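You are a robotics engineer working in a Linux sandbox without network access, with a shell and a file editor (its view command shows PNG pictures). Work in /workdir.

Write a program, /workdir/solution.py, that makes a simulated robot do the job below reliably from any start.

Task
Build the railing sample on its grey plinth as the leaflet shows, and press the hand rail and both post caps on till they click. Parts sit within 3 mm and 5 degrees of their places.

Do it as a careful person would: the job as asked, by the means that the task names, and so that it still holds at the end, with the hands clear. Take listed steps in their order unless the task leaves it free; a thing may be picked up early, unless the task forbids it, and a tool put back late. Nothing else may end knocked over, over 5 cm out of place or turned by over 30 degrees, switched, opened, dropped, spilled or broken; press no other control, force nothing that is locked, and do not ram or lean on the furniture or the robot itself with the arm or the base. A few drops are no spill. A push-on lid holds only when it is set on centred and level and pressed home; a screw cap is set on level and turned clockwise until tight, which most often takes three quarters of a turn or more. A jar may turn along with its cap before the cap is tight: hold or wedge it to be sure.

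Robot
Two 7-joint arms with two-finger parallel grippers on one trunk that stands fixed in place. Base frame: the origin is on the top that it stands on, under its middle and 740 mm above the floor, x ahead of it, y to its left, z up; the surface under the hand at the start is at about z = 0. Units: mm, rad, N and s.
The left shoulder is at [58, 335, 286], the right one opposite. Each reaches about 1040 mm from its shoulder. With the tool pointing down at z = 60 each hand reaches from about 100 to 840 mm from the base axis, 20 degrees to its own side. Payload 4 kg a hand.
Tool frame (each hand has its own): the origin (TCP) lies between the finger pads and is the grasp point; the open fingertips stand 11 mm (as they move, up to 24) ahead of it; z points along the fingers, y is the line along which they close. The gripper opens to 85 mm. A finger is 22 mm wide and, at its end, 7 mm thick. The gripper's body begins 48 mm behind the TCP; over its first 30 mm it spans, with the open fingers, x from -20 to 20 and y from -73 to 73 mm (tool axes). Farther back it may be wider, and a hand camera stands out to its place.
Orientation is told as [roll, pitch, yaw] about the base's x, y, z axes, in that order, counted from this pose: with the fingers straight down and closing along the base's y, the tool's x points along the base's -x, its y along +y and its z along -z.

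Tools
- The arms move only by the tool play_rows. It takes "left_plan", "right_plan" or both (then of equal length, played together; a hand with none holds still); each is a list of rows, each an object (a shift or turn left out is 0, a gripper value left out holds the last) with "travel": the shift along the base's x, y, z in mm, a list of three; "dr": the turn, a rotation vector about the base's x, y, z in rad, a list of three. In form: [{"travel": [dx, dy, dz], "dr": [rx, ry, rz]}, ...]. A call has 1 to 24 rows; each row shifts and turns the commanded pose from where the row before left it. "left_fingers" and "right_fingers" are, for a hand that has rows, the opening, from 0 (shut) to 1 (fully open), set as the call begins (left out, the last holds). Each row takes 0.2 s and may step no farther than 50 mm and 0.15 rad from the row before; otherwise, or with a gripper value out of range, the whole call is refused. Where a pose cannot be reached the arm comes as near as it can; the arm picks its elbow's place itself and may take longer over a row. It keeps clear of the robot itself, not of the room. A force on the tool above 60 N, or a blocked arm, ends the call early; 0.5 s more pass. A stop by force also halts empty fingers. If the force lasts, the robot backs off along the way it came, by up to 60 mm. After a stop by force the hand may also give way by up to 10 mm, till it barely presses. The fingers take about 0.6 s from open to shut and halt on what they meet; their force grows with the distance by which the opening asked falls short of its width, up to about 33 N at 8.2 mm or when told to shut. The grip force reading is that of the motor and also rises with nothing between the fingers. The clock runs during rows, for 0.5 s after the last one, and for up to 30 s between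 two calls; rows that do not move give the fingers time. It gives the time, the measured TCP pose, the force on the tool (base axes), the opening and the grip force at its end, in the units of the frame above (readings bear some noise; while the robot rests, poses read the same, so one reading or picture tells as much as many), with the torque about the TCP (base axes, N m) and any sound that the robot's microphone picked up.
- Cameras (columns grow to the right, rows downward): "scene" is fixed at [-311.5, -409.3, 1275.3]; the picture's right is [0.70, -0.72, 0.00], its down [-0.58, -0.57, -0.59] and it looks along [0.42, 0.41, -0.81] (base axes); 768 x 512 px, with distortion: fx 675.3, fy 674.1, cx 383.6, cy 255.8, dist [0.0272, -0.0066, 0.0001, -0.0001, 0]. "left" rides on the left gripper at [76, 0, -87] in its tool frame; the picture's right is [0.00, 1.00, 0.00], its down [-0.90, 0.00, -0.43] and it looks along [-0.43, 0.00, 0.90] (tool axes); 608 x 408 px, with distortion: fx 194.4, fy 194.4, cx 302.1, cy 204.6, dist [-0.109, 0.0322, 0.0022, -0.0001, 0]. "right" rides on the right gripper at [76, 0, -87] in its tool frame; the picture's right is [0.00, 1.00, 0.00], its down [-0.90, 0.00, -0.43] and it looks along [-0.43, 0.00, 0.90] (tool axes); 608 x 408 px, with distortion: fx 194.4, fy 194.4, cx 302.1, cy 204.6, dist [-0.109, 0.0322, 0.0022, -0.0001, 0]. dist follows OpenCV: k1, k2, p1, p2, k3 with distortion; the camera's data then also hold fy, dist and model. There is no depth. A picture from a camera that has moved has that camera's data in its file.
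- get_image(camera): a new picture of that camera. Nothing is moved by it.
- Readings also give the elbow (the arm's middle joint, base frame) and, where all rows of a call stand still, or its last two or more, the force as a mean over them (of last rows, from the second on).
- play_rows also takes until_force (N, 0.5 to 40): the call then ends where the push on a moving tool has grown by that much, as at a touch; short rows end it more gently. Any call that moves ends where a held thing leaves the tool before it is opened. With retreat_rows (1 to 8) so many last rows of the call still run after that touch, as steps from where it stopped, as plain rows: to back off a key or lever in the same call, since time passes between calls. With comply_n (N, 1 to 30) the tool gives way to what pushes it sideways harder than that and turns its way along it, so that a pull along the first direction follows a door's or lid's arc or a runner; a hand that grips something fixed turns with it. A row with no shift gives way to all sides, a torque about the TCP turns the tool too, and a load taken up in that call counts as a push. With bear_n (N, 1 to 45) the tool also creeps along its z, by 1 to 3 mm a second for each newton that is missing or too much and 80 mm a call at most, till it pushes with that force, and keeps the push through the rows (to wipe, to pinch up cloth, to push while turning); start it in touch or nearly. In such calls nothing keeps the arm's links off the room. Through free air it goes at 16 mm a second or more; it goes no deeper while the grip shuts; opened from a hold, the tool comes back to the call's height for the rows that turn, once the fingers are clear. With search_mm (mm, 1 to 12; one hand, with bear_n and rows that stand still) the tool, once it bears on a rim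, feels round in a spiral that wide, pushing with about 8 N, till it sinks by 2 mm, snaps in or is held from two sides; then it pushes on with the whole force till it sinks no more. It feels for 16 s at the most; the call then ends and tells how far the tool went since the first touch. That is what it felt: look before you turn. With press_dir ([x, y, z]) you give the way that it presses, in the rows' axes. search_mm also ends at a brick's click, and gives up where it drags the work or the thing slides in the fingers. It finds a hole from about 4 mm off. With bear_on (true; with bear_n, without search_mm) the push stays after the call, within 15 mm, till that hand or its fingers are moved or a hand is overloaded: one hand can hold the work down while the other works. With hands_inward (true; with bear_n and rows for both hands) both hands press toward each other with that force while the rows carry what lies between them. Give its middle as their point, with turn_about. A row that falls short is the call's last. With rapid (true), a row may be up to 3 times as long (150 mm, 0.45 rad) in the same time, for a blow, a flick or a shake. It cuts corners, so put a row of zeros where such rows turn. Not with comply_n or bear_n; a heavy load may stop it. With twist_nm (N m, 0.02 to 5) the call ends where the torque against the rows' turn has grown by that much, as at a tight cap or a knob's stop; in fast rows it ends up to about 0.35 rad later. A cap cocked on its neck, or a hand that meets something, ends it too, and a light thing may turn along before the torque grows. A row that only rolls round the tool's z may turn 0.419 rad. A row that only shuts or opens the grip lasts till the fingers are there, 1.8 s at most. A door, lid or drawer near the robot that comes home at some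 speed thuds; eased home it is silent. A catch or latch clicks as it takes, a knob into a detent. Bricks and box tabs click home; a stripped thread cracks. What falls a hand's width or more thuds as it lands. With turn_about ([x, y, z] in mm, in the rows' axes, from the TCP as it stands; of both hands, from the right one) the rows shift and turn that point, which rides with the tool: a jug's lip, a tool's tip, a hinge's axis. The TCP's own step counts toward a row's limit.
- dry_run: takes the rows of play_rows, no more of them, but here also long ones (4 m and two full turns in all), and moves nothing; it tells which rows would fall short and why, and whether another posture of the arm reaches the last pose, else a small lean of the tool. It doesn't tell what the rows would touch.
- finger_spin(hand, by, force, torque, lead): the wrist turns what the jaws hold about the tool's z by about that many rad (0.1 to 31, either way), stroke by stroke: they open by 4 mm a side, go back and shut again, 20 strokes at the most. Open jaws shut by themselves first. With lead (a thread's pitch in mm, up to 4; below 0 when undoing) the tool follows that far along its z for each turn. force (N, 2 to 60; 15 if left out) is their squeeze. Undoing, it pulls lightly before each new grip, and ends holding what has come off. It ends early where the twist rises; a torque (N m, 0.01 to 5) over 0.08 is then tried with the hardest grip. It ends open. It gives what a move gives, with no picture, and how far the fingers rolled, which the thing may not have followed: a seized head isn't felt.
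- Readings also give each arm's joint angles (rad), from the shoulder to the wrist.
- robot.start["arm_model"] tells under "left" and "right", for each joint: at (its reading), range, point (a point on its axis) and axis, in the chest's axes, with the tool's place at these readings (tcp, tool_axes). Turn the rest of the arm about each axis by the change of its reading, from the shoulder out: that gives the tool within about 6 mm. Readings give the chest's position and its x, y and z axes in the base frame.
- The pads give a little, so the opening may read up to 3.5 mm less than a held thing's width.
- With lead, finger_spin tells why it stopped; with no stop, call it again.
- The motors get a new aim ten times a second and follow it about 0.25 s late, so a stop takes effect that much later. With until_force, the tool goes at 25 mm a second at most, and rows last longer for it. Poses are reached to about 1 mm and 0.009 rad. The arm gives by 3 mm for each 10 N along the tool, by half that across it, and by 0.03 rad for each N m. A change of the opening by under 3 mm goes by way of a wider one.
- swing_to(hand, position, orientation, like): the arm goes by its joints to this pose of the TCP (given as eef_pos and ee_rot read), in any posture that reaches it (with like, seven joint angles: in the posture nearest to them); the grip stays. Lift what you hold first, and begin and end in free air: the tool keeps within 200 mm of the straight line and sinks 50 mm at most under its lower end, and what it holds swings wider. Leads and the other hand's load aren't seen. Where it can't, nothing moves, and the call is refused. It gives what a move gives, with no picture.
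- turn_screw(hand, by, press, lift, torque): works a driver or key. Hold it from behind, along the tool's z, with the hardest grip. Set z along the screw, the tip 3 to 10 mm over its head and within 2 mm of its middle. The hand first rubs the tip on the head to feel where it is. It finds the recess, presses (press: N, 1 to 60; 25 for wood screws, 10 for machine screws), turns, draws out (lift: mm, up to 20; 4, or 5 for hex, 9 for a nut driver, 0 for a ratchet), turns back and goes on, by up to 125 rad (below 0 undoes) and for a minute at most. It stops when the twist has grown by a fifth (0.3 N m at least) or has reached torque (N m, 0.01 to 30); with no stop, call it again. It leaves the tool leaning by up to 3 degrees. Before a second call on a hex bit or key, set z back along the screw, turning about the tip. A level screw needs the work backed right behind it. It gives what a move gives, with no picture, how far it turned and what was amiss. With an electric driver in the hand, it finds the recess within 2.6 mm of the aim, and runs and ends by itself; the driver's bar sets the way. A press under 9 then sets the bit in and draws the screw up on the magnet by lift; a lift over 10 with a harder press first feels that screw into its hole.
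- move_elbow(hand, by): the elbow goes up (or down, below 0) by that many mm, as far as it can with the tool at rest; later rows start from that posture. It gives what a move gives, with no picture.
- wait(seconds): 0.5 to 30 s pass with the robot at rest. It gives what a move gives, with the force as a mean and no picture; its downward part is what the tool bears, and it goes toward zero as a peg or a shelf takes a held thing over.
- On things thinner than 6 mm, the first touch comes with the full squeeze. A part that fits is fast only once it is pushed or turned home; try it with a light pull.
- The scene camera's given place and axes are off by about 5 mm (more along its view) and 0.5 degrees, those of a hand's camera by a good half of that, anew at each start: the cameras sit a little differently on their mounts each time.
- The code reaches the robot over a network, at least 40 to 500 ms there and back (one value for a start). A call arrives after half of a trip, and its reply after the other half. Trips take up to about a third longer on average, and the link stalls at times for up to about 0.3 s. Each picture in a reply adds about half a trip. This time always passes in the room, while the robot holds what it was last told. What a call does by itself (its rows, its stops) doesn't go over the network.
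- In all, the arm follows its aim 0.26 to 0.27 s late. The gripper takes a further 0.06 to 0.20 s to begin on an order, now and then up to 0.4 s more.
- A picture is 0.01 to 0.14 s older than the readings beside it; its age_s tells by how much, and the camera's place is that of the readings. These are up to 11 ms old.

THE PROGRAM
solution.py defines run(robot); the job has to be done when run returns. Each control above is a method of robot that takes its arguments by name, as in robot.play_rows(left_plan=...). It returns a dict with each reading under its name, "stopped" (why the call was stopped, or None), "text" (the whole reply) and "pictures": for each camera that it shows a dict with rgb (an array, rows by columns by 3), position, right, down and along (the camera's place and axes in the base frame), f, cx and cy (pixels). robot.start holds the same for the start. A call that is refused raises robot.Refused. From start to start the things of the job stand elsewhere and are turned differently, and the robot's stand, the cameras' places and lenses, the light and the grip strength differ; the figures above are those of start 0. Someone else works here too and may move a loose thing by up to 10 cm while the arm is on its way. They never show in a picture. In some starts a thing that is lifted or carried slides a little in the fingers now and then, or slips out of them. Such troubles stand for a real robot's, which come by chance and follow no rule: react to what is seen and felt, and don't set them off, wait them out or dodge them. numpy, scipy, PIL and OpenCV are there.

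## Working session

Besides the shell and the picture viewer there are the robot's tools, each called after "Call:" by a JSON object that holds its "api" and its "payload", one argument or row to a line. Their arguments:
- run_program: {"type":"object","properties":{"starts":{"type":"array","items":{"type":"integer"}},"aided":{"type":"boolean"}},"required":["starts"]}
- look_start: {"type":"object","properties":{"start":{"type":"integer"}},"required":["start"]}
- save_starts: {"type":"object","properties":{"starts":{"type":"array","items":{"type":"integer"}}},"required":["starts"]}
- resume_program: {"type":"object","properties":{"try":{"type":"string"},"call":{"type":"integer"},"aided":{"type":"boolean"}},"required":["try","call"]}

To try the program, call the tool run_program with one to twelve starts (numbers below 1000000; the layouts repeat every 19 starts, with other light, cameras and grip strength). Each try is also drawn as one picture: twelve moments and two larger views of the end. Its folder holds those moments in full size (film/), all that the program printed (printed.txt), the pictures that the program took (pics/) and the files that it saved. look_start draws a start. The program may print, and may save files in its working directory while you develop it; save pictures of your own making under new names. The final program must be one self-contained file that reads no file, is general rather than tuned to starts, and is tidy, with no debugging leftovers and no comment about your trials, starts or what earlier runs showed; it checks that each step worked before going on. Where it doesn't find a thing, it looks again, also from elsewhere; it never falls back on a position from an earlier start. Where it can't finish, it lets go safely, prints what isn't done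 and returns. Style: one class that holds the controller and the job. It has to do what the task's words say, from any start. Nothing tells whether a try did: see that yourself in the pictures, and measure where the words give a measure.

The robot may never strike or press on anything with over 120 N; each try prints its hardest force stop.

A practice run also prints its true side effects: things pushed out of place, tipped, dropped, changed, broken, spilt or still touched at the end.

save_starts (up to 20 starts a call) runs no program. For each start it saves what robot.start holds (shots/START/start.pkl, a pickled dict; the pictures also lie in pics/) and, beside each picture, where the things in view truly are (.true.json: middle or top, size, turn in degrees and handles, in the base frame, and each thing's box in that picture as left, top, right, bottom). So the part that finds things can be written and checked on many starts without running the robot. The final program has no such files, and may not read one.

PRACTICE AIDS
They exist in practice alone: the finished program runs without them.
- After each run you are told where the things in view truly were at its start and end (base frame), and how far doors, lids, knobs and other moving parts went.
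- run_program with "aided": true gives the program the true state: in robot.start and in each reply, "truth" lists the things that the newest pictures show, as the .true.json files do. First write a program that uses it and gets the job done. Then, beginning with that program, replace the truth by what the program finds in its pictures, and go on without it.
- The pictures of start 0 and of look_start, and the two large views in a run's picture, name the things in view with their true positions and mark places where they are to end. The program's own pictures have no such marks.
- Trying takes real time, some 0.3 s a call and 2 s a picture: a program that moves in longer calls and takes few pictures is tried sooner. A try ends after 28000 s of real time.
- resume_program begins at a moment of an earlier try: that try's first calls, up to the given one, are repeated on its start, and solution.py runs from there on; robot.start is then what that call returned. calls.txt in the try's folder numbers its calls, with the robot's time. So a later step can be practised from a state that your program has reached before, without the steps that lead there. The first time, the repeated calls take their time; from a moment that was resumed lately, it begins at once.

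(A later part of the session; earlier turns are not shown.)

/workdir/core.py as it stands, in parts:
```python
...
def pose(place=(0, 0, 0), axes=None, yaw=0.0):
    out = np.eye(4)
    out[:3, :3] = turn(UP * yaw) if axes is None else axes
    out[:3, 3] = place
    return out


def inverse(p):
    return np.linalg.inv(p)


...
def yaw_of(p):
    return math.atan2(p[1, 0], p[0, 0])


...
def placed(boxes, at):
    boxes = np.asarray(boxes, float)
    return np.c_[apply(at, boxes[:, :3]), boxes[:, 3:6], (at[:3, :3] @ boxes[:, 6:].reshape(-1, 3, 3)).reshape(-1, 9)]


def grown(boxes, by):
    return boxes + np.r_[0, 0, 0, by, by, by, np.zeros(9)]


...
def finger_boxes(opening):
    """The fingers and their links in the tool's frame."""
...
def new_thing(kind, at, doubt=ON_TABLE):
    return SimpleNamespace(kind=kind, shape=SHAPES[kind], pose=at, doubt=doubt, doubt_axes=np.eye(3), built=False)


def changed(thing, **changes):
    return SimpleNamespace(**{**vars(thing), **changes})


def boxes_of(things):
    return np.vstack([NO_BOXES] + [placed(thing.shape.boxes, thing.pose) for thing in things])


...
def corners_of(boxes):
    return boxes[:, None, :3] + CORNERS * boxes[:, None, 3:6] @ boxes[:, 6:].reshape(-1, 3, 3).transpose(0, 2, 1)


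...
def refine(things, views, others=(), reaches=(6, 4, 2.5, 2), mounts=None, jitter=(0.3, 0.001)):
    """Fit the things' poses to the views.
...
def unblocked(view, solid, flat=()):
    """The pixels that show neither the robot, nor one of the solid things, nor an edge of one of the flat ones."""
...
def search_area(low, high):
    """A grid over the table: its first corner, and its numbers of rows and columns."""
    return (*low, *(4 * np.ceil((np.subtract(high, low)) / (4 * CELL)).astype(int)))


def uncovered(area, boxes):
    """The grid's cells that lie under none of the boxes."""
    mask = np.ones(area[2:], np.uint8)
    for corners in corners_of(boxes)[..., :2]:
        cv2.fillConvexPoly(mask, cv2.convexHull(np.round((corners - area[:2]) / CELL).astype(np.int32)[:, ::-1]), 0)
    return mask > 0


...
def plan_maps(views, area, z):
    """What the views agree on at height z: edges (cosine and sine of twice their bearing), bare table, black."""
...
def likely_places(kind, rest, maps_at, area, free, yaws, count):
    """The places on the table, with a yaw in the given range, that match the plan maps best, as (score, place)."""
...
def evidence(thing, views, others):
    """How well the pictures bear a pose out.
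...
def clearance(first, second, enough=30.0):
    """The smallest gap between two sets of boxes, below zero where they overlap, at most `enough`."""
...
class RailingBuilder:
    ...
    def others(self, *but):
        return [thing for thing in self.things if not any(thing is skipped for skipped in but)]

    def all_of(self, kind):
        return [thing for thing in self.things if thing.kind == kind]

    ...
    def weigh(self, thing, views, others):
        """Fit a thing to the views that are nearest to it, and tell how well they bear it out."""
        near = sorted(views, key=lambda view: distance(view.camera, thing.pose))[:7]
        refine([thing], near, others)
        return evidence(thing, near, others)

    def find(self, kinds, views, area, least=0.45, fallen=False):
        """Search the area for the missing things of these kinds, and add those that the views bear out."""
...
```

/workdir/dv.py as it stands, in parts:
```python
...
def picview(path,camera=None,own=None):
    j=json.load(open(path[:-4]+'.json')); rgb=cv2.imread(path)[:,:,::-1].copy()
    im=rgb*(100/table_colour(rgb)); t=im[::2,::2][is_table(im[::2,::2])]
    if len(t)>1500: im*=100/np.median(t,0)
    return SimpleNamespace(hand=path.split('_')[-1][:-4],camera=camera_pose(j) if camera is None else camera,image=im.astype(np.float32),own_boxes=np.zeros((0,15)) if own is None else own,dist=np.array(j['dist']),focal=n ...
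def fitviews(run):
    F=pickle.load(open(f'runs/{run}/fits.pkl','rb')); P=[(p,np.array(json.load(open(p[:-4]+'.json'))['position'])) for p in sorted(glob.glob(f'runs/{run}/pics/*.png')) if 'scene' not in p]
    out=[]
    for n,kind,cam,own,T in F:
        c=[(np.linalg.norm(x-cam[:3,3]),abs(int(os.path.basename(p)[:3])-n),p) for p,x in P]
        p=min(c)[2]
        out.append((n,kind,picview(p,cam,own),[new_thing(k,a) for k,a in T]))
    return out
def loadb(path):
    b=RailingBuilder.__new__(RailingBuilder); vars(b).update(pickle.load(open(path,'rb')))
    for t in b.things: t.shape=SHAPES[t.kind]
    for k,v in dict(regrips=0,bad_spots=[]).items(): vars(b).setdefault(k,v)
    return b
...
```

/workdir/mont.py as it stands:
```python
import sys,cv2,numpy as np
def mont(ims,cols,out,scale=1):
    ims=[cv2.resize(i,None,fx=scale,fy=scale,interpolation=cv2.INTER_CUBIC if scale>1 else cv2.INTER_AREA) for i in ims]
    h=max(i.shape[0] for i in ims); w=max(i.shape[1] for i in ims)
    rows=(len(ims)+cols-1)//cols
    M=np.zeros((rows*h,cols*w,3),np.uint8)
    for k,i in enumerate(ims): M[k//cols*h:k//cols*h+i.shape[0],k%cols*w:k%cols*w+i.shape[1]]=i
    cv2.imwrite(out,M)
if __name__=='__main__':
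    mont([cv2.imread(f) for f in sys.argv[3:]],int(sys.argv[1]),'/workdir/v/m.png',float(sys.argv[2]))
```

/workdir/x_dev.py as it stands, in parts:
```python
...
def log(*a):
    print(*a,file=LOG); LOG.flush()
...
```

```bash
cd /workdir && python - <<'E'
import re,glob,numpy as np,collections
R=[]
for f in glob.glob('runs/019_*/log.txt')+glob.glob('runs/018_*/log.txt'):
    kind=None
    for l in open(f):
        m=re.match(r'PICK #\d+ ([a-z ]+?) (left|right)',l)
        if m: kind=m[1]
        m=re.match(r'  #(\d+) fit plinth \(([-\d. ]+)\)\(([-\d. ]+)\) sup ([\d.]+) .* seen (\d+)',l)
        if m and (int(m[1])<380 or '018' in f):
            d=list(map(float,m[2].split())); R.append((int(m[5]),np.hypot(*d[:2]),float(m[4]),kind,f[5:17],m[1]))
for lo,hi in ((0,60),(60,90),(90,130),(130,200),(200,999)):
    r=[x for x in R if lo<=x[0]<hi]
    if r: print(lo,hi,len(r),np.percentile([x[1] for x in r],[50,90,100]).round(1),np.percentile([x[2] for x in r],[0,10,50]).round(2),collections.Counter(x[3] for x in r))
print([x for x in R if x[1]>2])
E
grep -B14 -A12 'TROUBLE #199' runs/019_start6/log.txt | cut -c1-170
```

```text
0 60 11 [0.6 0.9 0.9] [0.74 0.74 0.81] Counter({'sleeve': 8, 'top rail': 2, 'skirt': 1})
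60 90 8 [0.9 2.4 4. ] [0.48 0.58 0.73] Counter({'top rail': 4, 'sleeve': 3, 'light': 1})
90 130 35 [0.6 1.6 2.1] [0.42 0.45 0.81] Counter({'sleeve': 23, 'skirt': 4, 'bottom rail': 3, 'block': 3, 'light': 1, 'cap': 1})
130 200 133 [0.5 1.  1.9] [0.56 0.71 0.79] Counter({'skirt': 39, 'baluster': 28, 'block': 22, 'sleeve': 22, 'bottom rail': 21, 'cap': 1})
200 999 159 [0.4 1.1 3.6] [0.45 0.66 0.78] Counter({'baluster': 77, 'block': 32, 'skirt': 25, 'sleeve': 20, 'top rail': 3, 'bottom rail': 1, 'hand rail': 1})
[(421, np.float64(2.435159132377184), 0.64, 'block', '019_start9/l', '168'), (401, np.float64(3.5735136770411273), 0.64, 'block', '019_start15/', '143'), (224, np.float64(2.3537204591879637), 0.78, 'sleeve', '019_start4/l', '210'), (71, np.float64(4.031128874149275), 0.48, 'top rail', '018_start15/', '502'), (94, np.float64(2.0615528128088303), 0.82, 'light', '018_start17/', '556')]
  #183 fit sleeve (-1.1 0.1 0.1)(-0.3 0.3 -0.0) sup 0.85 gaps 0.00 seen 90
SLID #183 sleeve still 0.63 1.2 (-1.0 0.3 -0.5)(-0.1 0.3 0.0)
  #184 368s  l d=(-70.0 0.3 20.0) > (315.1 320.7 361.3) F(-0.4 0.5 -1.3) w 44.0 
  #186 370s  l d=(70.0 -0.3 -20.0) > (385.4 319.8 341.7) F(0.2 0.2 -1.6) w 44.0 
  #187 372s  l d=(70.0 -0.1 20.0) > (456.1 318.8 360.3) F(-1.0 0.4 -1.9) w 44.0 
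  #189 375s  l d=(-70.0 0.1 -20.0) > (384.9 320.5 341.8) F(0.5 0.9 -1.6) w 44.0 
  #190 377s  l d=(0.1 60.1 20.0) > (385.3 379.4 361.8) F(0.4 0.4 -1.6) w 44.0 
  #192 379s  l d=(-0.1 -60.1 -20.0) > (386.1 318.7 340.9) F(-0.5 0.3 -2.2) w 44.0 
  #193 381s  l d=(-0.2 -59.9 20.0) > (384.4 258.9 361.0) F(-1.4 0.8 -2.3) w 44.0 
  #195 384s  l d=(0.2 59.9 -20.0) > (386.1 320.0 341.5) F(-0.4 -0.2 -2.5) w 44.0 
  #196 386s  l d=(-0.1 0.2 70.0) > (384.3 319.5 411.1) F(-0.7 -0.4 -2.8) w 44.0 
  #198 388s  l d=(0.1 -0.2 -70.0) > (384.3 319.6 342.4) F(0.1 -0.3 -2.0) w 44.0 
  #198 fit plinth FAILED sup 0.39 gaps 0.00 seen 108
  #199 390s  l uf=8 d=(0.0 0.0 0.0) > (384.4 319.6 342.6) F(0.2 1.1 -1.8) w 44.0 
TROUBLE #199 the plinth is not where it was at (384.4 319.6 342.6)
SETDOWN #199 sleeve (390.0 220.0 0.0) (0.0 0.0 1.0)
  #200 396s  l d=(4.5 -98.9 -125.8) > (390.0 221.1 215.2) F(0.6 -0.4 -2.0) w 44.0 
  #201 397s  l d=(-1.2 -0.6 -0.2) > (388.1 219.7 216.0) F(-0.8 -0.3 -1.4) w 44.0 
  #202 fit sleeve (-1.0 -0.4 -9.1)(0.0 0.0 -0.2) sup 0.91 gaps 0.00 seen 92
SLID #202 sleeve still 0.21 9.9 (-0.8 -0.2 -9.6)(0.3 0.0 -0.1)
  #203 400s  l uf=5 d=(0.7 1.1 9.6) > (389.1 221.7 226.1) F(-0.1 -0.2 -1.7) w 44.0 
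  #204 404s  l uf=5 d=(0.0 0.0 -57.0) > (389.4 220.8 189.0) F(0.1 -0.9 0.2) w 44.0 TOUCH
  #205 405s  l fingers=60 > (389.3 220.8 188.9) F(-0.8 0.7 -0.4) w 60.6 
  #206 407s  l d=(-0.1 0.0 59.9) > (388.7 220.5 248.0) F(0.1 0.6 0.3) w 60.6 
  #207 fit sleeve (-0.5 0.6 0.0)(-0.0 0.0 -0.0) sup 0.95 gaps 0.00 seen 72
  #208 408s  l d=(-0.6 -0.3 44.1) > (387.9 221.3 292.3) F(0.3 -0.2 0.7) w 60.6 
LOOK #208 [[387.0, 469.0]]
```

```bash
cd /workdir && sed -n '/PICK #1[5-9][0-9] block/,/PICK #2[4-9]/p' runs/019_start14/log.txt | cut -c1-190 | grep -v 'uf=6' | head -90
```

```text
PICK #157 block left (230.6 63.4 -0.0) pitch 0.0 open 38 38 to (335.3 65.3 28.1) cost 1.2 cpu 141
  #158 459s  l fingers=38 > (314.8 -30.1 113.1) F(-0.3 0.0 -0.5) w 37.6 
  #159 462s sw l  > (316.1 -31.7 241.8) F(-0.1 -0.4 0.3) w 37.6 
  #160 464s sw l  > (230.8 63.6 80.9) F(-1.1 0.1 -0.2) w 37.6 
  #164 fit block (0.3 0.4 -0.0)(-0.0 -0.0 -0.3) sup 0.96 gaps 0.00 seen 44
  #166 471s  l uf=5 d=(0.0 0.0 -22.6) > (231.3 63.7 32.2) F(0.3 -0.1 0.3) w 37.6 
  #167 472s  l fingers=0 > (231.2 63.9 32.1) F(0.4 0.2 0.8) w 22.0 
  #168 fit block (0.6 0.2 -1.0)(-0.0 0.4 -0.1) sup 0.91 gaps 0.00 seen 50
  #169 474s  l uf=15 d=(0.0 0.0 14.0) > (231.7 63.8 47.4) F(0.3 0.0 -0.1) w 22.0 
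  #170 478s  l d=(105.0 2.0 45.9) > (336.3 65.5 91.5) F(-0.2 0.2 0.2) w 22.0 
HOLD #171 block still 0.96 0.0 (0.0 0.0 0.0)(0.0 0.0 0.0)
  #171 fit plinth (-0.3 -1.0 -0.5)(-0.0 0.0 -0.0) sup 0.74 gaps 0.00 seen 157
  #175 484s  l uf=5 d=(1.2 -0.5 -22.2) > (337.0 66.4 60.2) F(0.5 -2.7 0.1) w 22.0 TOUCH
  #176 486s  l uf=10 d=(-0.8 -0.9 -11.4) > (336.5 66.3 60.1) F(-0.1 -0.7 1.0) w 22.0 TOUCH
INSERT #176 block True (0.7 -0.2 0.4)(0.2 0.1 0.1) clicked False
  #177 487s  l fingers=38 > (335.9 67.0 60.0) F(-0.1 -0.5 -0.1) w 38.1 
  #178 489s  l d=(-0.6 0.7 59.9) > (332.8 67.5 120.9) F(0.3 -0.1 0.4) w 38.1 
  #179 fit block (0.8 0.1 0.4)(-0.2 -1.1 -0.2) sup 0.98 gaps 0.00 seen 38
  #179 fit plinth (-0.2 0.1 -0.2)(-0.0 -0.0 0.1) sup 0.77 gaps 0.00 seen 212
SITS #179 block (1.0 0.2 0.6)(-0.1 -1.1 -0.3) True
PICK #179 block left (216.4 434.7 -0.0) pitch -0.4 open 38 38 to (336.1 174.8 27.3) cost 3.4 cpu 142
  #180 491s  l fingers=38 > (333.1 67.4 120.1) F(-1.0 0.0 0.2) w 38.1 
  #181 494s sw l  > (423.7 163.5 279.5) F(-0.5 -0.6 1.1) w 38.1 
  #182 496s sw l  > (222.5 433.7 83.0) F(0.7 0.4 0.7) w 38.1 
  #186 fit block (-0.5 -4.7 -0.0)(-0.0 -0.0 2.3) sup 0.46 gaps 0.00 seen 46
  #190 504s  l uf=5 d=(0.4 0.4 -23.1) > (228.9 433.3 33.0) F(0.1 -1.0 1.3) w 38.1 
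  #191 506s  l fingers=0 > (229.0 433.4 34.0) F(0.6 1.1 0.4) w 27.8 
  #192 507s  l fingers=38 > (229.0 433.4 33.9) F(0.4 0.4 -0.5) w 38.6 
TROUBLE #192 the fingers did not get round the block at (229.0 433.4 33.9)
  #193 508s  l d=(0.9 0.7 44.2) > (228.8 435.0 77.7) F(-1.0 -0.3 0.4) w 38.6 
LOOK #193 [[221.0, 433.0]]
  #194 511s sw l  > (229.8 470.7 290.1) F(-0.2 0.5 0.5) w 38.6 
  #196 513s sw l  > (107.1 442.5 290.1) F(0.7 1.1 0.3) w 38.6 
  #198 517s sw l  > (181.2 537.5 280.1) F(0.4 0.2 0.3) w 38.6 
  #199 523s sw l  > (146.5 434.8 290.4) F(-0.1 -0.5 -1.4) w 38.6 
  #201 525s sw l  > (334.5 424.2 290.0) F(0.3 0.1 0.8) w 38.6 
MISSING ['block']
  #203 543s sw l  > (484.5 424.2 289.5) F(0.9 0.7 -0.2) w 38.6 
  #205 547s sw l  > (379.7 547.0 289.4) F(1.2 0.4 -0.8) w 38.6 
  #207 551s sw l  > (296.1 285.0 289.5) F(-0.5 -0.6 0.6) w 38.6 
  #209 554s sw l  > (211.8 246.5 290.2) F(0.6 0.0 -0.4) w 38.6 
  #211 561s sw l  > (258.5 464.1 280.0) F(0.0 0.2 0.3) w 38.6 
  #212 568s sw l  > (-70.1 370.8 289.8) F(-1.0 -1.3 -0.8) w 38.6 
  #214 570s sw l  > (-80.1 509.2 289.9) F(0.1 -0.7 0.2) w 38.6 
MISSING ['block']
  #216 602s sw l  > (-81.2 509.1 350.2) F(0.7 -0.3 0.6) w 38.6 
  #217 605s sw l  > (113.4 522.7 450.3) F(-0.2 -0.1 -0.2) w 38.6 
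  #218 612s sw r  > (452.3 -406.0 279.9) F(0.1 0.3 0.2) w 85.2 
  #219 617s sw r  > (79.4 20.5 289.7) F(-0.2 0.2 -0.3) w 85.2 
  #221 619s sw r  > (-70.9 120.3 290.2) F(-0.6 1.3 0.1) w 85.2 
  #223 622s sw r  > (41.4 69.2 279.8) F(0.1 0.1 0.1) w 85.2 
  #224 624s sw r  > (220.1 58.5 290.1) F(-0.1 -0.7 0.9) w 85.2 
  #226 627s sw r  > (369.6 208.3 289.6) F(-0.6 -0.2 -0.8) w 85.2 
MISSING []
FOUND [('top rail', '(330.3 422.1 9.0)', '(-0.0 0.0 1.0)'), ('block', '(133.8 -19.8 12.0)', '(-0.0 0.0 1.0)')]
PICK #227 block left (133.8 -19.8 0.0) pitch 0.0 open 38 38 to (337.0 174.1 27.3) cost 1.7 cpu 313
  #228 643s sw r  > (444.1 -220.6 399.8) F(-0.9 0.4 -0.7) w 85.2 
  #229 648s sw r  > (145.6 -638.4 399.7) F(-0.7 -0.8 -0.3) w 85.2 
  #230 649s  l fingers=38 > (113.4 522.7 450.3) F(-0.9 0.3 0.4) w 38.6 
  #231 654s sw l  > (275.9 434.2 400.0) F(-0.6 -0.9 -0.6) w 38.6 
  #232 660s sw l  > (133.5 -19.7 101.3) F(-0.9 0.2 -0.1) w 38.6 
  #236 fit block (0.3 1.3 0.0)(-0.0 -0.0 0.5) sup 0.98 gaps 0.00 seen 44
  #240 669s  l uf=5 d=(0.3 -0.3 -22.4) > (132.4 -18.6 32.8) F(0.4 0.1 0.1) w 38.6 
  #241 670s  l fingers=0 > (132.3 -18.6 32.7) F(-0.1 0.3 0.3) w 21.9 
  #242 fit block (0.8 0.2 -0.1)(-0.1 -1.1 -0.0) sup 0.92 gaps 0.00 seen 38
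  #243 672s  l uf=15 d=(0.0 0.0 14.0) > (132.1 -18.3 45.9) F(0.1 -0.4 -0.8) w 21.9 
SWINGCARRY block
  #244 674s  l d=(-1.4 0.2 54.6) > (131.1 -18.9 101.1) F(0.5 0.2 0.4) w 21.9 
  #245 677s sw l  > (337.1 172.9 91.9) F(0.0 0.2 -0.3) w 21.9 
HOLD #246 block still 0.78 0.0 (0.0 0.0 0.0)(0.0 0.0 0.0)
  #246 fit plinth (1.0 0.7 -0.0)(-0.0 -0.0 -0.3) sup 0.79 gaps 0.00 seen 155
  #250 684s  l uf=5 d=(-0.4 0.8 -22.7) > (336.6 173.8 60.9) F(-0.2 0.1 -0.2) w 21.9 TOUCH
  #251 685s  l uf=10 d=(0.0 0.3 -11.9) > (337.1 173.6 60.8) F(0.5 0.6 1.1) w 21.9 TOUCH
INSERT #251 block True (-0.5 -0.4 0.8)(0.1 0.0 0.3) clicked False
  #252 686s  l fingers=38 > (337.0 173.6 60.7) F(-0.8 0.1 0.3) w 38.2 
  #253 688s  l d=(-0.1 0.0 59.9) > (337.0 171.9 120.7) F(0.6 -0.2 0.1) w 38.2 
  #254 fit block (-0.4 0.2 0.6)(0.1 -0.6 0.1) sup 0.99 gaps 0.00 seen 37
  #254 fit plinth (-0.0 0.4 0.0)(0.0 -0.0 0.1) sup 0.82 gaps 0.00 seen 205
SITS #254 block (-0.4 -0.3 0.6)(0.1 -0.6 0.1) True
PICK #254 sleeve left (436.0 -33.8 0.0) pitch 0.0 open 60 60 to (335.9 -29.9 31.3) cost 0.7 cpu 316
```

```bash
cd /workdir && sed -n '/PICK #3[0-9][0-9] bottom/,/TROUBLE #416/p' runs/019_start14/log.txt | cut -c1-190 | grep -v 'uf=6' | head -90; cat t20.py
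```

```text
PICK #344 bottom rail left (263.1 359.4 0.0) pitch -0.3 open 44 44 to (336.9 119.5 51.0) cost 4.8 cpu 326
  #345 859s sw r  > (578.4 -179.1 279.7) F(-0.4 -0.7 0.3) w 60.4 
  #346 864s sw r  > (145.2 -638.6 400.4) F(0.4 0.3 0.3) w 60.4 
  #347 866s  l fingers=44 > (168.1 498.6 449.9) F(-0.6 0.6 0.0) w 44.7 
  #348 870s sw l  > (243.7 359.2 189.2) F(-0.7 0.8 0.9) w 44.7 
  #349 871s sw l  > (243.3 358.9 128.8) F(0.1 0.4 0.0) w 44.7 
  #350 fit bottom rail (-0.8 -0.1 0.0)(-0.0 -0.0 -0.0) sup 0.92 gaps 0.00 seen 120
  #354 879s  l uf=5 d=(-0.3 1.2 -27.1) > (243.6 360.5 31.7) F(-0.3 0.7 0.3) w 44.7 
  #355 881s  l fingers=0 > (243.8 360.4 32.0) F(-0.2 0.2 -0.8) w 28.4 
  #356 fit bottom rail FAILED sup 0.29 gaps 0.00 seen 116
  #357 883s  l uf=15 d=(0.0 0.0 14.0) > (243.9 361.4 45.7) F(0.2 -0.9 -2.3) w 28.4 
  #358 889s  l d=(0.0 0.0 347.3) > (242.5 361.3 394.0) F(0.1 0.6 -2.8) w 28.4 
  #359 895s  l d=(55.5 -134.8 -116.6) > (300.6 226.7 277.4) F(0.2 -0.7 -2.7) w 28.4 
  #360 898s  l d=(29.3 -86.5 1.0) > (327.4 139.1 279.2) F(-0.5 0.1 -2.0) w 28.4 
  #361 906s  l uf=4 d=(0.0 0.0 -171.0) > (329.0 139.9 106.5) F(-0.4 0.0 -0.8) w 28.4 
HOLD #362 bottom rail still 0.83 0.0 (0.0 0.0 0.0)(0.0 0.0 0.0)
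  #363 908s  l d=(-20.1 47.3 20.0) > (308.1 187.9 126.9) F(0.2 0.2 -2.8) w 28.4 
  #365 910s  l d=(20.1 -47.3 -20.0) > (327.1 140.0 108.5) F(-0.2 -0.4 -1.5) w 28.4 
  #366 913s  l d=(8.0 -19.1 70.0) > (337.9 120.8 175.7) F(0.2 -0.3 -1.8) w 28.4 
  #368 915s  l d=(-8.0 19.1 -70.0) > (328.3 140.4 107.1) F(-0.3 -0.1 -2.6) w 28.4 
  #368 fit plinth (-0.6 0.4 0.2)(-0.0 -0.0 -0.1) sup 0.56 gaps 0.00 seen 189
  #369 916s  l uf=4 d=(-0.4 -0.6 0.2) > (327.7 139.8 107.6) F(-0.3 -0.2 -3.0) w 28.4 
  #370 919s  l uf=4 d=(7.8 1.6 0.0) > (333.3 140.2 108.7) F(1.1 -0.2 -2.2) w 28.4 TOUCH
  #371 922s  l uf=8 d=(3.5 -0.6 -1.8) > (339.9 140.3 107.0) F(6.1 3.1 -0.4) w 32.3 
  #372 926s  l uf=8 d=(-7.8 -1.6 0.0) > (328.6 137.0 106.2) F(0.1 0.3 -2.3) w 28.3 
  #373 fit bottom rail (1.8 0.3 -1.1)(-0.1 -2.4 0.2) sup 0.66 gaps 0.00 seen 113
SLID #373 bottom rail still 0.41 6.8 (1.8 0.3 -1.1)(-0.1 -2.4 0.2)
  #374 932s  l uf=8 d=(7.8 1.6 0.0) > (340.7 140.7 106.7) F(5.6 2.0 -1.1) w 32.1 
  #375 936s  l uf=8 d=(-11.7 -2.7 0.2) > (324.3 136.8 106.1) F(-0.3 0.2 -2.5) w 28.0 
  #376 943s  l uf=8 d=(4.7 1.2 171.8) > (328.9 135.7 277.9) F(0.5 -0.4 -2.7) w 28.0 
TROUBLE #376 the bottom rail has slid in the fingers at (328.9 135.7 277.9)
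SETDOWN #376 bottom rail (450.0 100.0 0.0) (0.0 0.0 1.0)
  #377 949s  l d=(121.4 -18.3 -221.6) > (450.7 119.0 55.8) F(0.2 0.0 -1.4) w 28.0 
  #378 fit bottom rail (1.9 -0.1 -1.8)(-0.1 -4.9 -0.1) sup 0.77 gaps 0.00 seen 107
SLID #378 bottom rail still 0.41 12.9 (1.9 -0.1 -1.8)(-0.1 -4.9 -0.1)
  #379 953s  l uf=5 d=(-0.1 1.0 0.1) > (450.5 118.7 56.7) F(0.3 0.0 -1.7) w 28.0 
  #380 956s  l uf=5 d=(0.0 0.0 -44.0) > (451.6 118.3 32.4) F(-0.3 1.1 -2.4) w 28.0 TOUCH
  #381 957s  l fingers=44 > (451.7 118.2 32.5) F(-0.1 0.1 0.3) w 44.5 
  #382 959s  l d=(0.1 -0.1 60.1) > (453.9 118.2 91.7) F(1.0 -0.2 -0.4) w 44.5 
  #383 fit bottom rail (-2.6 -1.5 -0.0)(-0.0 0.0 0.0) sup 0.81 gaps 0.00 seen 130
  #384 961s  l d=(2.2 0.0 44.2) > (453.7 118.8 135.0) F(0.2 0.2 -0.7) w 44.5 
PICK #384 bottom rail left (451.5 97.4 -0.0) pitch 0.0 open 44 44 to (336.4 118.9 51.1) cost 0.3 cpu 333
  #385 962s  l fingers=44 > (453.5 118.6 134.6) F(0.2 0.2 -0.7) w 44.5 
  #386 964s sw l  > (451.9 97.3 127.7) F(0.2 0.0 -0.8) w 44.5 
  #387 fit bottom rail (-0.4 -0.2 -0.0)(-0.0 -0.0 0.1) sup 0.83 gaps 0.00 seen 137
  #391 972s  l uf=5 d=(0.0 0.0 -27.1) > (451.5 98.3 30.7) F(0.1 0.6 0.1) w 44.5 
  #392 974s  l fingers=0 > (451.5 98.3 31.0) F(0.5 -0.8 1.4) w 28.1 
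  #393 fit bottom rail (0.0 0.3 0.0)(-0.2 0.0 0.2) sup 0.80 gaps 0.00 seen 101
  #394 976s  l uf=15 d=(0.0 0.0 14.0) > (451.2 99.1 43.9) F(0.0 -0.7 -1.9) w 28.1 
  #395 982s  l d=(-114.8 23.2 232.3) > (337.4 120.3 276.3) F(-0.2 -0.6 -2.4) w 28.1 
  #396 983s  l d=(-0.1 -0.0 0.8) > (337.2 120.8 277.6) F(1.5 0.2 -1.9) w 28.1 
  #397 990s  l uf=4 d=(0.0 0.0 -171.0) > (335.7 121.5 108.4) F(-0.5 0.0 -2.4) w 28.1 
HOLD #398 bottom rail still 0.98 0.0 (0.0 0.0 0.0)(0.0 0.0 0.0)
  #399 992s  l d=(23.4 55.2 20.0) > (359.2 177.9 127.2) F(-0.3 -0.4 -1.9) w 28.1 
  #401 995s  l d=(-23.4 -55.2 -20.0) > (337.9 121.4 107.2) F(1.0 -0.3 -1.7) w 28.1 
  #401 fit plinth (1.0 0.1 -0.2)(0.0 -0.0 -0.1) sup 0.71 gaps 0.00 seen 138
  #402 996s  l uf=4 d=(-0.1 1.0 -0.2) > (336.9 122.5 107.5) F(-1.1 -0.5 -3.1) w 28.1 
  #403 999s  l uf=4 d=(-0.5 0.1 0.0) > (335.0 122.0 106.8) F(0.0 -0.4 -2.4) w 28.1 TOUCH
  #404 1002s  l uf=8 d=(1.4 -1.7 -0.7) > (329.1 122.7 104.4) F(-2.9 -0.3 -1.7) w 31.7 TOUCH
  #405 1006s  l uf=8 d=(7.8 -2.5 1.7) > (339.4 118.8 106.3) F(-0.9 -0.5 -2.0) w 28.2 
  #406 fit bottom rail (0.2 0.4 -0.3)(-0.2 -1.3 -0.4) sup 0.77 gaps 0.00 seen 102
SLID #406 bottom rail still 0.54 3.6 (0.2 0.0 -0.4)(-0.0 -1.3 -0.6)
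  #407 1009s  l d=(23.4 55.2 20.0) > (362.2 174.5 126.3) F(0.3 0.1 -2.1) w 28.2 
  #409 1012s  l d=(-23.4 -55.2 -20.0) > (340.2 119.5 104.7) F(-0.1 0.1 -2.3) w 28.2 
  #409 fit plinth (0.2 0.0 -0.2)(0.0 -0.0 -0.0) sup 0.75 gaps 0.00 seen 131
  #410 1013s  l uf=4 d=(0.1 1.6 -0.0) > (338.9 121.3 105.6) F(1.1 0.1 -1.8) w 28.2 
  #411 1016s  l uf=4 d=(-0.7 0.1 0.0) > (337.1 122.0 104.6) F(-0.8 -0.1 -2.9) w 28.2 TOUCH
  #412 1019s  l uf=8 d=(-0.7 -1.7 1.5) > (329.6 122.2 105.0) F(-3.1 -0.4 -0.6) w 31.6 TOUCH
  #413 1022s  l uf=8 d=(7.3 -2.0 1.1) > (338.3 120.6 106.4) F(0.5 0.6 -2.8) w 28.1 
  #414 1026s  l uf=8 d=(-0.5 0.1 0.0) > (332.2 122.2 105.5) F(-2.9 -0.3 -1.3) w 32.2 TOUCH
  #415 1030s  l uf=8 d=(4.7 -2.0 0.6) > (337.2 121.0 105.9) F(-0.5 -0.2 -2.4) w 27.9 
  #416 1037s  l uf=8 d=(0.0 0.0 171.0) > (336.1 122.3 277.5) F(-0.3 -0.1 -1.9) w 27.9 
TROUBLE #416 the bottom rail does not go on at (336.1 122.3 277.5)
from dv import *
ims=[]
for a in sys.argv[1:]:
    run,ns=a.split(':'); ns=[int(x) for x in ns.split(',')]
    for n,k,v,T in fitviews(run):
        if n in ns and k!='plinth':
            ims.append(draw(v,T[:1],3,(202,100,402,330))); cv2.putText(ims[-1],f'{n} {k}',(5,20),0,0.7,(255,255,255),2)
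mont(ims,4,'v/m.png',0.65)
```

```bash
cd /workdir && grep -E 'SURVEY|MISSING' runs/019_start14/log.txt | head -5; cat t17.py; python t17.py 019_start14 186 350 356 362
```

```text
MISSING ['top rail']
MISSING ['top rail']
MISSING ['top rail']
SURVEY [('plinth', [336.9, 119.6], 90.1), ('leaflet', [572.6, 409.6], 0.1), ('hand rail', [53.0, 448.3], 10.5), ('bottom rail', [262.9, 359.9], 0.8), ('rack', [464.2, -277.7], 18.6), ('light', [73.0, -74.1], 70.6), ('light', [208.9, -64.9], 58.5), ('skirt', [204.3, 253.8], 4.2), ('skirt', [211.4, 140.4], 49.1), ('cap', [109.4, 107.7], 1.2), ('cap', [100.2, 226.2], 72.9), ('block', [230.6, 63.4], 73.3), ('block', [216.4, 434.7], 81.7), ('sleeve', [150.2, -187.3], 55.8), ('sleeve', [436.0, -33.8], 19.1)] 49 cpu 134.436772772
MISSING ['block']
from dv import *
run=sys.argv[1]; ns=[int(a) for a in sys.argv[2:]]
F=[f for f in fitviews(run) if f[0] in ns]
ims=[]
for n,k,v,T in F:
    ims.append(draw(v,T[:1] if k!='plinth' else T[1:],1.5 and 1)); cv2.putText(ims[-1],f'{n} {k}',(5,20),0,0.7,(255,255,255),2)
ims=[cv2.resize(i,None,fx=1.3,fy=1.3) for i in ims]
while len(ims)%2: ims.append(ims[0]*0)
cv2.imwrite('v/m.png',np.vstack([np.hstack(ims[i:i+2]) for i in range(0,len(ims),2)]))
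```

View /workdir/v/m.png

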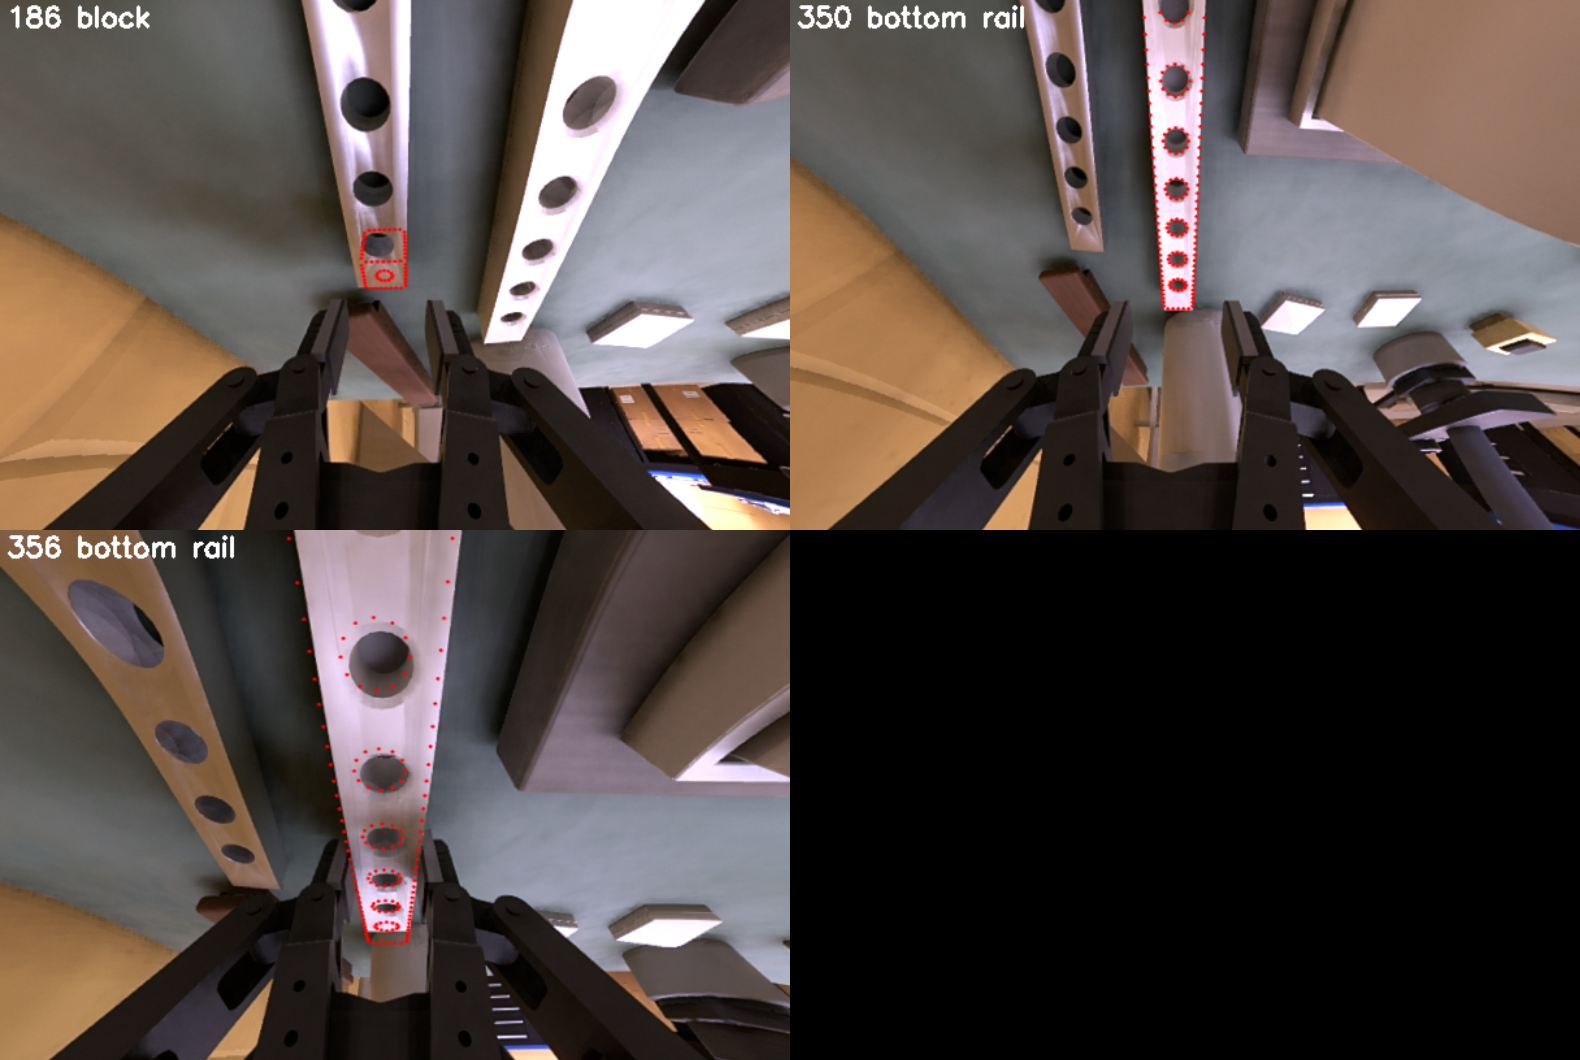

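```bash
cd /workdir && cat > t28.py <<'E'
from dv import *
F=fitviews('019_start14')
for n,k,v,T in F:
    if n in (350,356,373,393):
        print(n,k,T[0].pose[:3]); 
        if n==356:
            t=changed(T[0],doubt=np.array([4,4,4,.1,.1,.1])); refine([t],[v],T[1:],(10,8,6,4,3,2)); print(t.pose[:3],evidence(t,[v],T[1:]))
E
python t28.py; grep -h -B3 -A1 'fit .*FAILED' runs/019_start*/log.txt runs/018_start*/log.txt | grep -A1 'fingers=0' | grep FAILED; grep -hA1 'fingers=0' runs/019_start*/log.txt runs/018_start*/log.txt | grep 'fit.*rail'
```

```text
350 bottom rail [[ -1.     0.01   0.   263.89]
 [ -0.01  -1.    -0.   359.53]
 [  0.    -0.     1.     0.01]]
356 bottom rail [[ -1.     0.02   0.   263.87]
 [ -0.02  -1.    -0.   360.76]
 [  0.    -0.     1.     0.01]]
[[ -1.     0.01  -0.   262.59]
 [ -0.01  -1.    -0.02 360.12]
 [ -0.    -0.02   1.     0.53]] namespace(seen=np.float64(111.30278530485647), support=np.float64(0.738041797767586), presence=np.float64(0.6755417977753986), merit=np.float64(0.6755417977753986))
373 bottom rail [[ -0.39  -0.92   0.01 335.53]
 [  0.92  -0.39  -0.04 120.01]
 [  0.04  -0.     1.    73.08]]
393 bottom rail [[ -0.    -1.    -0.   451.16]
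 [  1.    -0.     0.    97.01]
 [ -0.    -0.     1.     0.03]]
  #356 fit bottom rail FAILED sup 0.29 gaps 0.00 seen 116
  #90 fit skirt FAILED sup 0.00 gaps 0.00 seen 0
  #69 fit skirt FAILED sup 0.00 gaps 0.00 seen 0
  #253 fit bottom rail (0.0 0.3 -0.2)(-0.2 -0.0 0.1) sup 0.68 gaps 0.00 seen 94
  #437 fit top rail (-0.2 0.2 0.7)(-0.0 0.2 -0.1) sup 0.82 gaps 0.17 seen 95
  #465 fit top rail (-0.1 -0.3 0.7)(0.1 0.6 -0.0) sup 0.65 gaps 0.00 seen 95
  #497 fit top rail (0.1 -0.1 0.6)(0.1 -0.2 -0.1) sup 0.85 gaps 0.00 seen 99
  #537 fit top rail (0.0 0.4 0.8)(-0.1 -0.4 0.3) sup 0.78 gaps 0.12 seen 102
  #333 fit bottom rail (-0.2 -0.2 -0.3)(0.0 0.3 -0.1) sup 0.66 gaps 0.00 seen 92
  #255 fit bottom rail (-0.1 0.4 -0.4)(-0.2 -0.1 0.0) sup 0.77 gaps 0.00 seen 94
  #356 fit bottom rail FAILED sup 0.29 gaps 0.00 seen 116
  #393 fit bottom rail (0.0 0.3 0.0)(-0.2 0.0 0.2) sup 0.80 gaps 0.00 seen 101
  #431 fit bottom rail (-0.1 -0.2 -0.2)(0.1 0.3 -0.0) sup 0.82 gaps 0.00 seen 100
  #465 fit bottom rail (0.1 -0.3 -0.5)(0.2 -0.3 0.2) sup 0.80 gaps 0.00 seen 94
  #499 fit bottom rail (-0.0 -0.3 -0.3)(0.2 0.1 0.1) sup 0.77 gaps 0.00 seen 94
  #539 fit bottom rail (-0.1 0.2 -0.3)(-0.2 -0.3 -0.1) sup 0.77 gaps 0.00 seen 102
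  #579 fit bottom rail (0.1 0.2 0.0)(-0.1 0.1 0.2) sup 0.67 gaps 0.00 seen 99
  #621 fit bottom rail (-0.1 0.3 -0.4)(-0.1 0.2 -0.0) sup 0.81 gaps 0.00 seen 99
  #655 fit bottom rail (-0.1 0.2 -0.3)(-0.1 0.3 -0.0) sup 0.56 gaps 0.00 seen 100
  #241 fit bottom rail (-0.0 0.3 -0.3)(-0.2 -0.2 0.2) sup 0.71 gaps 0.00 seen 98
  #243 fit bottom rail (-0.1 0.2 0.2)(-0.1 -0.2 0.2) sup 0.71 gaps 0.00 seen 110
  #264 fit bottom rail (0.3 -0.0 0.1)(0.1 -0.3 0.0) sup 0.83 gaps 0.00 seen 100
  #236 fit bottom rail (-0.0 0.2 -0.2)(-0.1 -0.2 0.0) sup 0.76 gaps 0.00 seen 92
  #207 fit bottom rail (-0.2 0.2 0.2)(-0.1 0.3 0.1) sup 0.83 gaps 0.00 seen 99
  #280 fit bottom rail (-0.2 0.2 -0.0)(-0.2 0.6 0.2) sup 0.78 gaps 0.00 seen 98
  #485 fit top rail (0.2 0.4 0.8)(-0.1 -0.1 0.2) sup 0.82 gaps 0.00 seen 100
  #516 fit top rail (0.1 0.3 0.8)(-0.1 -0.3 0.0) sup 0.79 gaps 0.00 seen 102
  #316 fit bottom rail (-0.2 -0.1 -0.3)(0.1 0.1 -0.1) sup 0.83 gaps 0.00 seen 94
  #172 fit bottom rail (-0.5 0.4 -0.4)(-0.2 0.3 -0.2) sup 0.82 gaps 0.00 seen 93
  #354 fit top rail (-3.3 0.6 1.7)(-0.2 -0.7 0.1) sup 0.61 gaps 0.00 seen 97
  #258 fit bottom rail (-0.4 0.3 -0.2)(-0.2 0.1 0.3) sup 0.80 gaps 0.00 seen 101
  #498 fit top rail (-3.9 0.5 0.1)(-0.2 0.5 -0.2) sup 0.64 gaps 0.00 seen 100
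  #596 fit top rail (3.3 -0.1 0.9)(0.0 -0.1 0.1) sup 0.66 gaps 0.00 seen 105
  #253 fit bottom rail (0.5 -0.2 0.4)(0.1 -0.2 -0.0) sup 0.82 gaps 0.00 seen 98
  #439 fit top rail (3.7 -0.2 0.5)(0.1 -0.3 0.1) sup 0.63 gaps 0.00 seen 102
  #481 fit top rail (0.6 -0.1 1.6)(0.1 -0.0 0.0) sup 0.91 gaps 0.00 seen 109
  #504 fit hand rail (-0.0 0.2 -2.2)(-0.1 0.1 0.0) sup 0.93 gaps 0.00 seen 54
  #303 fit bottom rail (-0.4 0.1 -0.4)(-0.0 0.7 -0.0) sup 0.86 gaps 0.00 seen 96
  #476 fit top rail (-4.1 0.1 0.3)(-0.1 0.4 -0.1) sup 0.68 gaps 0.00 seen 104
  #224 fit bottom rail (-0.1 0.2 -0.4)(-0.2 0.0 -0.1) sup 0.80 gaps 0.00 seen 99
```

```bash
cd /workdir && cat > t28.py <<'E'
from dv import *
import re
for run in sys.argv[1:]:
    S=sorted(glob.glob(f'runs/{run}/state_*.pkl'),key=lambda f:int(re.search(r'state_(\d+)',f)[1]))
    b=loadb(S[0]); n0=int(re.search(r'state_(\d+)',S[0])[1])
    if 'start14' in run and '019' in run: b.things=[t for t in b.things if math.dist(t.pose[:2,3],(216,434))>5]+[new_thing('top rail',pose((330,424,0),yaw=math.radians(-7)))]
    L=[l for l in open(f'runs/{run}/log.txt')]
    P=sorted(p for p in glob.glob(f'runs/{run}/pics/*.png') if 'scene' not in p)
    V=[]
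    for p in P:
        v=picview(p)
        if v.camera[2,3]<380: break
        v.camera=v.camera@b.mounts[v.hand]; tool=v.camera@inverse(b.camera_seat); v.own_boxes=placed(finger_boxes(85),tool); V.append(v)
    out=[]
    for k in ('top rail','bottom rail','hand rail','light','cap','skirt','block','sleeve'):
        e=[b.weigh(t,V,b.others(t)) for t in b.all_of(k)]; e=min(e,key=lambda e:e.merit)
        out.append(f'{k[:5]} {e.support:.2f}/{e.presence:.2f}/{e.merit:.2f}')
    print(run[9:],len(V),' '.join(out))
E
python t28.py 019_start{14,1,3,4,5,6,8,9,12,13,15}
```

```text
14 32 top r 0.78/0.70/0.70 botto 0.93/0.93/0.93 hand  0.65/0.65/0.59 light 0.84/0.84/0.84 cap 0.80/0.80/0.80 skirt 0.80/0.80/0.80 block 0.87/0.87/0.87 sleev 0.90/0.90/0.90
1 12 top r 0.73/0.69/0.69 botto 0.86/0.86/0.86 hand  0.68/0.68/0.68 light 0.82/0.82/0.82 cap 0.78/0.78/0.78 skirt 0.81/0.81/0.81 block 0.84/0.84/0.84 sleev 0.61/0.61/0.61
3 1 top r 0.73/0.61/0.61 botto 0.94/0.94/0.94 hand  0.73/0.73/0.73 light 0.82/0.82/0.73 cap 0.00/0.00/-2.06 skirt 0.00/0.00/-1.95 block 0.00/0.00/-2.00 sleev 0.91/0.91/0.91
4 0 top r 0.00/0.00/-1.72 botto 0.00/0.00/-1.92 hand  0.00/0.00/-1.77 light 0.00/0.00/-1.81 cap 0.00/0.00/-2.06 skirt 0.00/0.00/-1.95 block 0.00/0.00/-2.00 sleev 0.00/0.00/-1.88
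5 12 top r 0.68/0.63/0.63 botto 0.88/0.88/0.88 hand  0.73/0.73/0.73 light 0.84/0.84/0.84 cap 0.78/0.78/0.78 skirt 0.84/0.83/0.83 block 0.86/0.86/0.86 sleev 0.91/0.91/0.91
6 0 top r 0.00/0.00/-1.72 botto 0.00/0.00/-1.92 hand  0.00/0.00/-1.77 light 0.00/0.00/-1.81 cap 0.00/0.00/-2.06 skirt 0.00/0.00/-1.95 block 0.00/0.00/-2.00 sleev 0.00/0.00/-1.88
8 12 top r 0.83/0.78/0.78 botto 0.83/0.83/0.83 hand  0.71/0.71/0.71 light 0.81/0.81/0.81 cap 0.74/0.74/0.74 skirt 0.75/0.75/0.75 block 0.84/0.84/0.84 sleev 0.85/0.85/0.85
9 12 top r 0.72/0.67/0.67 botto 0.86/0.86/0.86 hand  0.62/0.62/0.62 light 0.81/0.81/0.81 cap 0.76/0.76/0.76 skirt 0.78/0.76/0.76 block 0.85/0.85/0.85 sleev 0.85/0.85/0.85
12 1 top r 0.72/0.59/0.59 botto 0.74/0.74/0.74 hand  0.74/0.74/0.74 light 0.00/0.00/-1.81 cap 0.00/0.00/-2.06 skirt 0.73/0.73/0.73 block 0.74/0.74/0.74 sleev 0.00/0.00/-1.88
13 0 top r 0.00/0.00/-1.72 botto 0.00/0.00/-1.92 hand  0.00/0.00/-1.77 light 0.00/0.00/-1.81 cap 0.00/0.00/-2.06 skirt 0.00/0.00/-1.95 block 0.00/0.00/-2.00 sleev 0.00/0.00/-1.88
15 12 top r 0.83/0.76/0.76 botto 0.89/0.89/0.89 hand  0.70/0.70/0.70 light 0.84/0.84/0.84 cap 0.79/0.79/0.79 skirt 0.75/0.72/0.72 block 0.88/0.88/0.88 sleev 0.87/0.87/0.87
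```

```bash
cd /workdir && cat > t29.py <<'E'
from dv import *
import re
run='019_start14'
S=sorted(glob.glob(f'runs/{run}/state_*.pkl'),key=lambda f:int(re.search(r'state_(\d+)',f)[1]))
b=loadb(S[0])
P=sorted(p for p in glob.glob(f'runs/{run}/pics/*.png') if 'scene' not in p)
V=[]
for p in P[:32]:
    v=picview(p)
    v.camera=v.camera@b.mounts[v.hand]; tool=v.camera@inverse(b.camera_seat); v.own_boxes=placed(finger_boxes(85),tool); V.append(v)
print([(os.path.basename(p),v.camera[:2,3].round().tolist()) for p,v in zip(P,V)][:14],b.far_x,b.far_y)
V=V[:12]
b.things=[t for t in b.things if t.kind in('plinth','leaflet')]
area=search_area((-60,b.far_y-500-700),(b.far_x,b.far_y))
for v in V: v.open=unblocked(v,b.things)
maps_at=functools.cache(lambda z: plan_maps(V,area,z))
for k in ('hand rail','bottom rail','top rail'):
    free=uncovered(area,grown(boxes_of(b.things),6))
    for s,at in likely_places(k,np.eye(4),maps_at,area,free,(0,math.pi),8):
        t=new_thing(k,at); e=b.weigh(t,V,b.things); print(k,round(float(s),2),at[:2,3],round(math.degrees(yaw_of(at))),'->',t.pose[:2,3],round(math.degrees(yaw_of(t.pose))),f'{e.support:.2f}/{e.presence:.2f}/{e.merit:.2f}')
    b.find([k],V,area)
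E
python t29.py
```

```text
[('000_left.png', [434.0, 383.0]), ('000_right.png', [375.0, -93.0]), ('007_left.png', [198.0, 43.0]), ('009_left.png', [197.0, 271.0]), ('012_left.png', [199.0, 497.0]), ('016_left.png', [474.0, 499.0]), ('019_left.png', [473.0, 267.0]), ('021_left.png', [470.0, 36.0]), ('027_right.png', [201.0, -191.0]), ('029_right.png', [199.0, -421.0]), ('033_right.png', [471.0, -420.0]), ('035_right.png', [469.0, -189.0]), ('040_left.png', [119.0, 38.0]), ('042_left.png', [120.0, 269.0])] 695.0 630.0
hand rail 0.71 [260. 365.] 2 -> [261.24 365.07] 2 0.51/0.51/-0.10
hand rail 0.62 [330.  427.5] 174 -> [330.92 427.98] 173 0.36/0.32/-0.17
hand rail 0.6 [237.5 362.5] 2 -> [237.68 363.68] 1 0.47/0.47/-0.21
hand rail 0.59 [ 55.  447.5] 10 -> [ 53.71 447.61] 10 0.65/0.65/0.64
hand rail 0.55 [347.5 425. ] 174 -> [346.57 425.68] 173 0.32/0.28/-0.22
hand rail 0.52 [110.  457.5] 10 -> [109.93 457.89] 10 0.49/0.49/0.49
hand rail 0.45 [ 302.5 -480. ] 157 -> [ 302.71 -479.63] 157 0.25/0.25/-0.27
hand rail 0.44 [ 295. -445.] 8 -> [ 293.94 -444.84] 9 0.25/0.24/-0.29
bottom rail 0.82 [262.5 360. ] 0 -> [263.17 359.65] 1 0.91/0.91/0.91
bottom rail 0.68 [292.5 360. ] 0 -> [293.84 360.03] 1 0.78/0.78/0.78
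bottom rail 0.63 [232.5 360. ] 0 -> [232.44 359.28] 1 0.81/0.81/0.81
bottom rail 0.63 [277.5 360. ] 0 -> [278.12 359.9 ] 1 0.78/0.78/0.78
bottom rail 0.62 [247.5 360. ] 0 -> [247.64 359.55] 1 0.79/0.79/0.79
bottom rail 0.62 [325. 360.] 0 -> [324.89 360.44] 1 0.69/0.69/0.69
bottom rail 0.6 [332.5 425. ] 174 -> [332.08 424.33] 174 0.44/0.40/0.40
bottom rail 0.58 [310. 360.] 0 -> [309.33 360.29] 1 0.69/0.69/0.69
top rail 0.73 [330.  422.5] 174 -> [330.16 423.36] 173 0.80/0.71/0.71
top rail 0.61 [315. 425.] 174 -> [314.98 425.17] 173 0.61/0.58/0.58
top rail 0.58 [345.  422.5] 174 -> [345.5  421.61] 173 0.61/0.58/0.56
top rail 0.55 [300.  427.5] 174 -> [299.52 427.01] 173 0.72/0.66/0.66
top rail 0.49 [285.  427.5] 174 -> [284.51 428.76] 173 0.58/0.55/0.53
top rail 0.47 [270. 430.] 174 -> [268.87 430.64] 173 0.68/0.64/0.64
top rail 0.46 [375.  417.5] 174 -> [375.98 417.97] 173 0.58/0.54/0.54
top rail 0.45 [ 297.5 -447.5] 8 -> [ 297.64 -447.92] 8 0.29/0.29/0.29
```

```bash
cd /workdir && cat > t29.py <<'E'
from dv import *
import re
run='019_start14'
S=sorted(glob.glob(f'runs/{run}/state_*.pkl'),key=lambda f:int(re.search(r'state_(\d+)',f)[1]))
b=loadb(S[0]); print(b.mounts)
for t in b.things:
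    if t.kind in('leaflet',): print(corners_of(boxes_of([t])))
t=new_thing('top rail',pose((330.16,423.36,0),yaw=math.radians(173)))
for o in b.things: 
    c=clearance(boxes_of([t]),boxes_of([o]))
    if c<20: print(o.kind,c)
E
python t29.py
```

```text
{'left': array([[ 1.  ,  0.  ,  0.  ,  3.5 ],
       [-0.  ,  1.  ,  0.  , -2.21],
       [-0.  , -0.  ,  1.  ,  7.38],
       [ 0.  ,  0.  ,  0.  ,  1.  ]]), 'right': array([[ 1.  ,  0.  ,  0.01,  0.29],
       [-0.  ,  1.  , -0.  ,  0.53],
       [-0.01,  0.  ,  1.  ,  1.11],
       [ 0.  ,  0.  ,  0.  ,  1.  ]])}
[[[636.32 199.62 -74.91]
  [497.76 199.49   5.1 ]
  [635.93 619.62 -74.88]
  [497.37 619.49   5.12]
  [786.33 199.74 184.9 ]
  [647.77 199.61 264.9 ]
  [785.94 619.74 184.92]
  [647.38 619.61 264.93]]]
block -18.00157830063714
```

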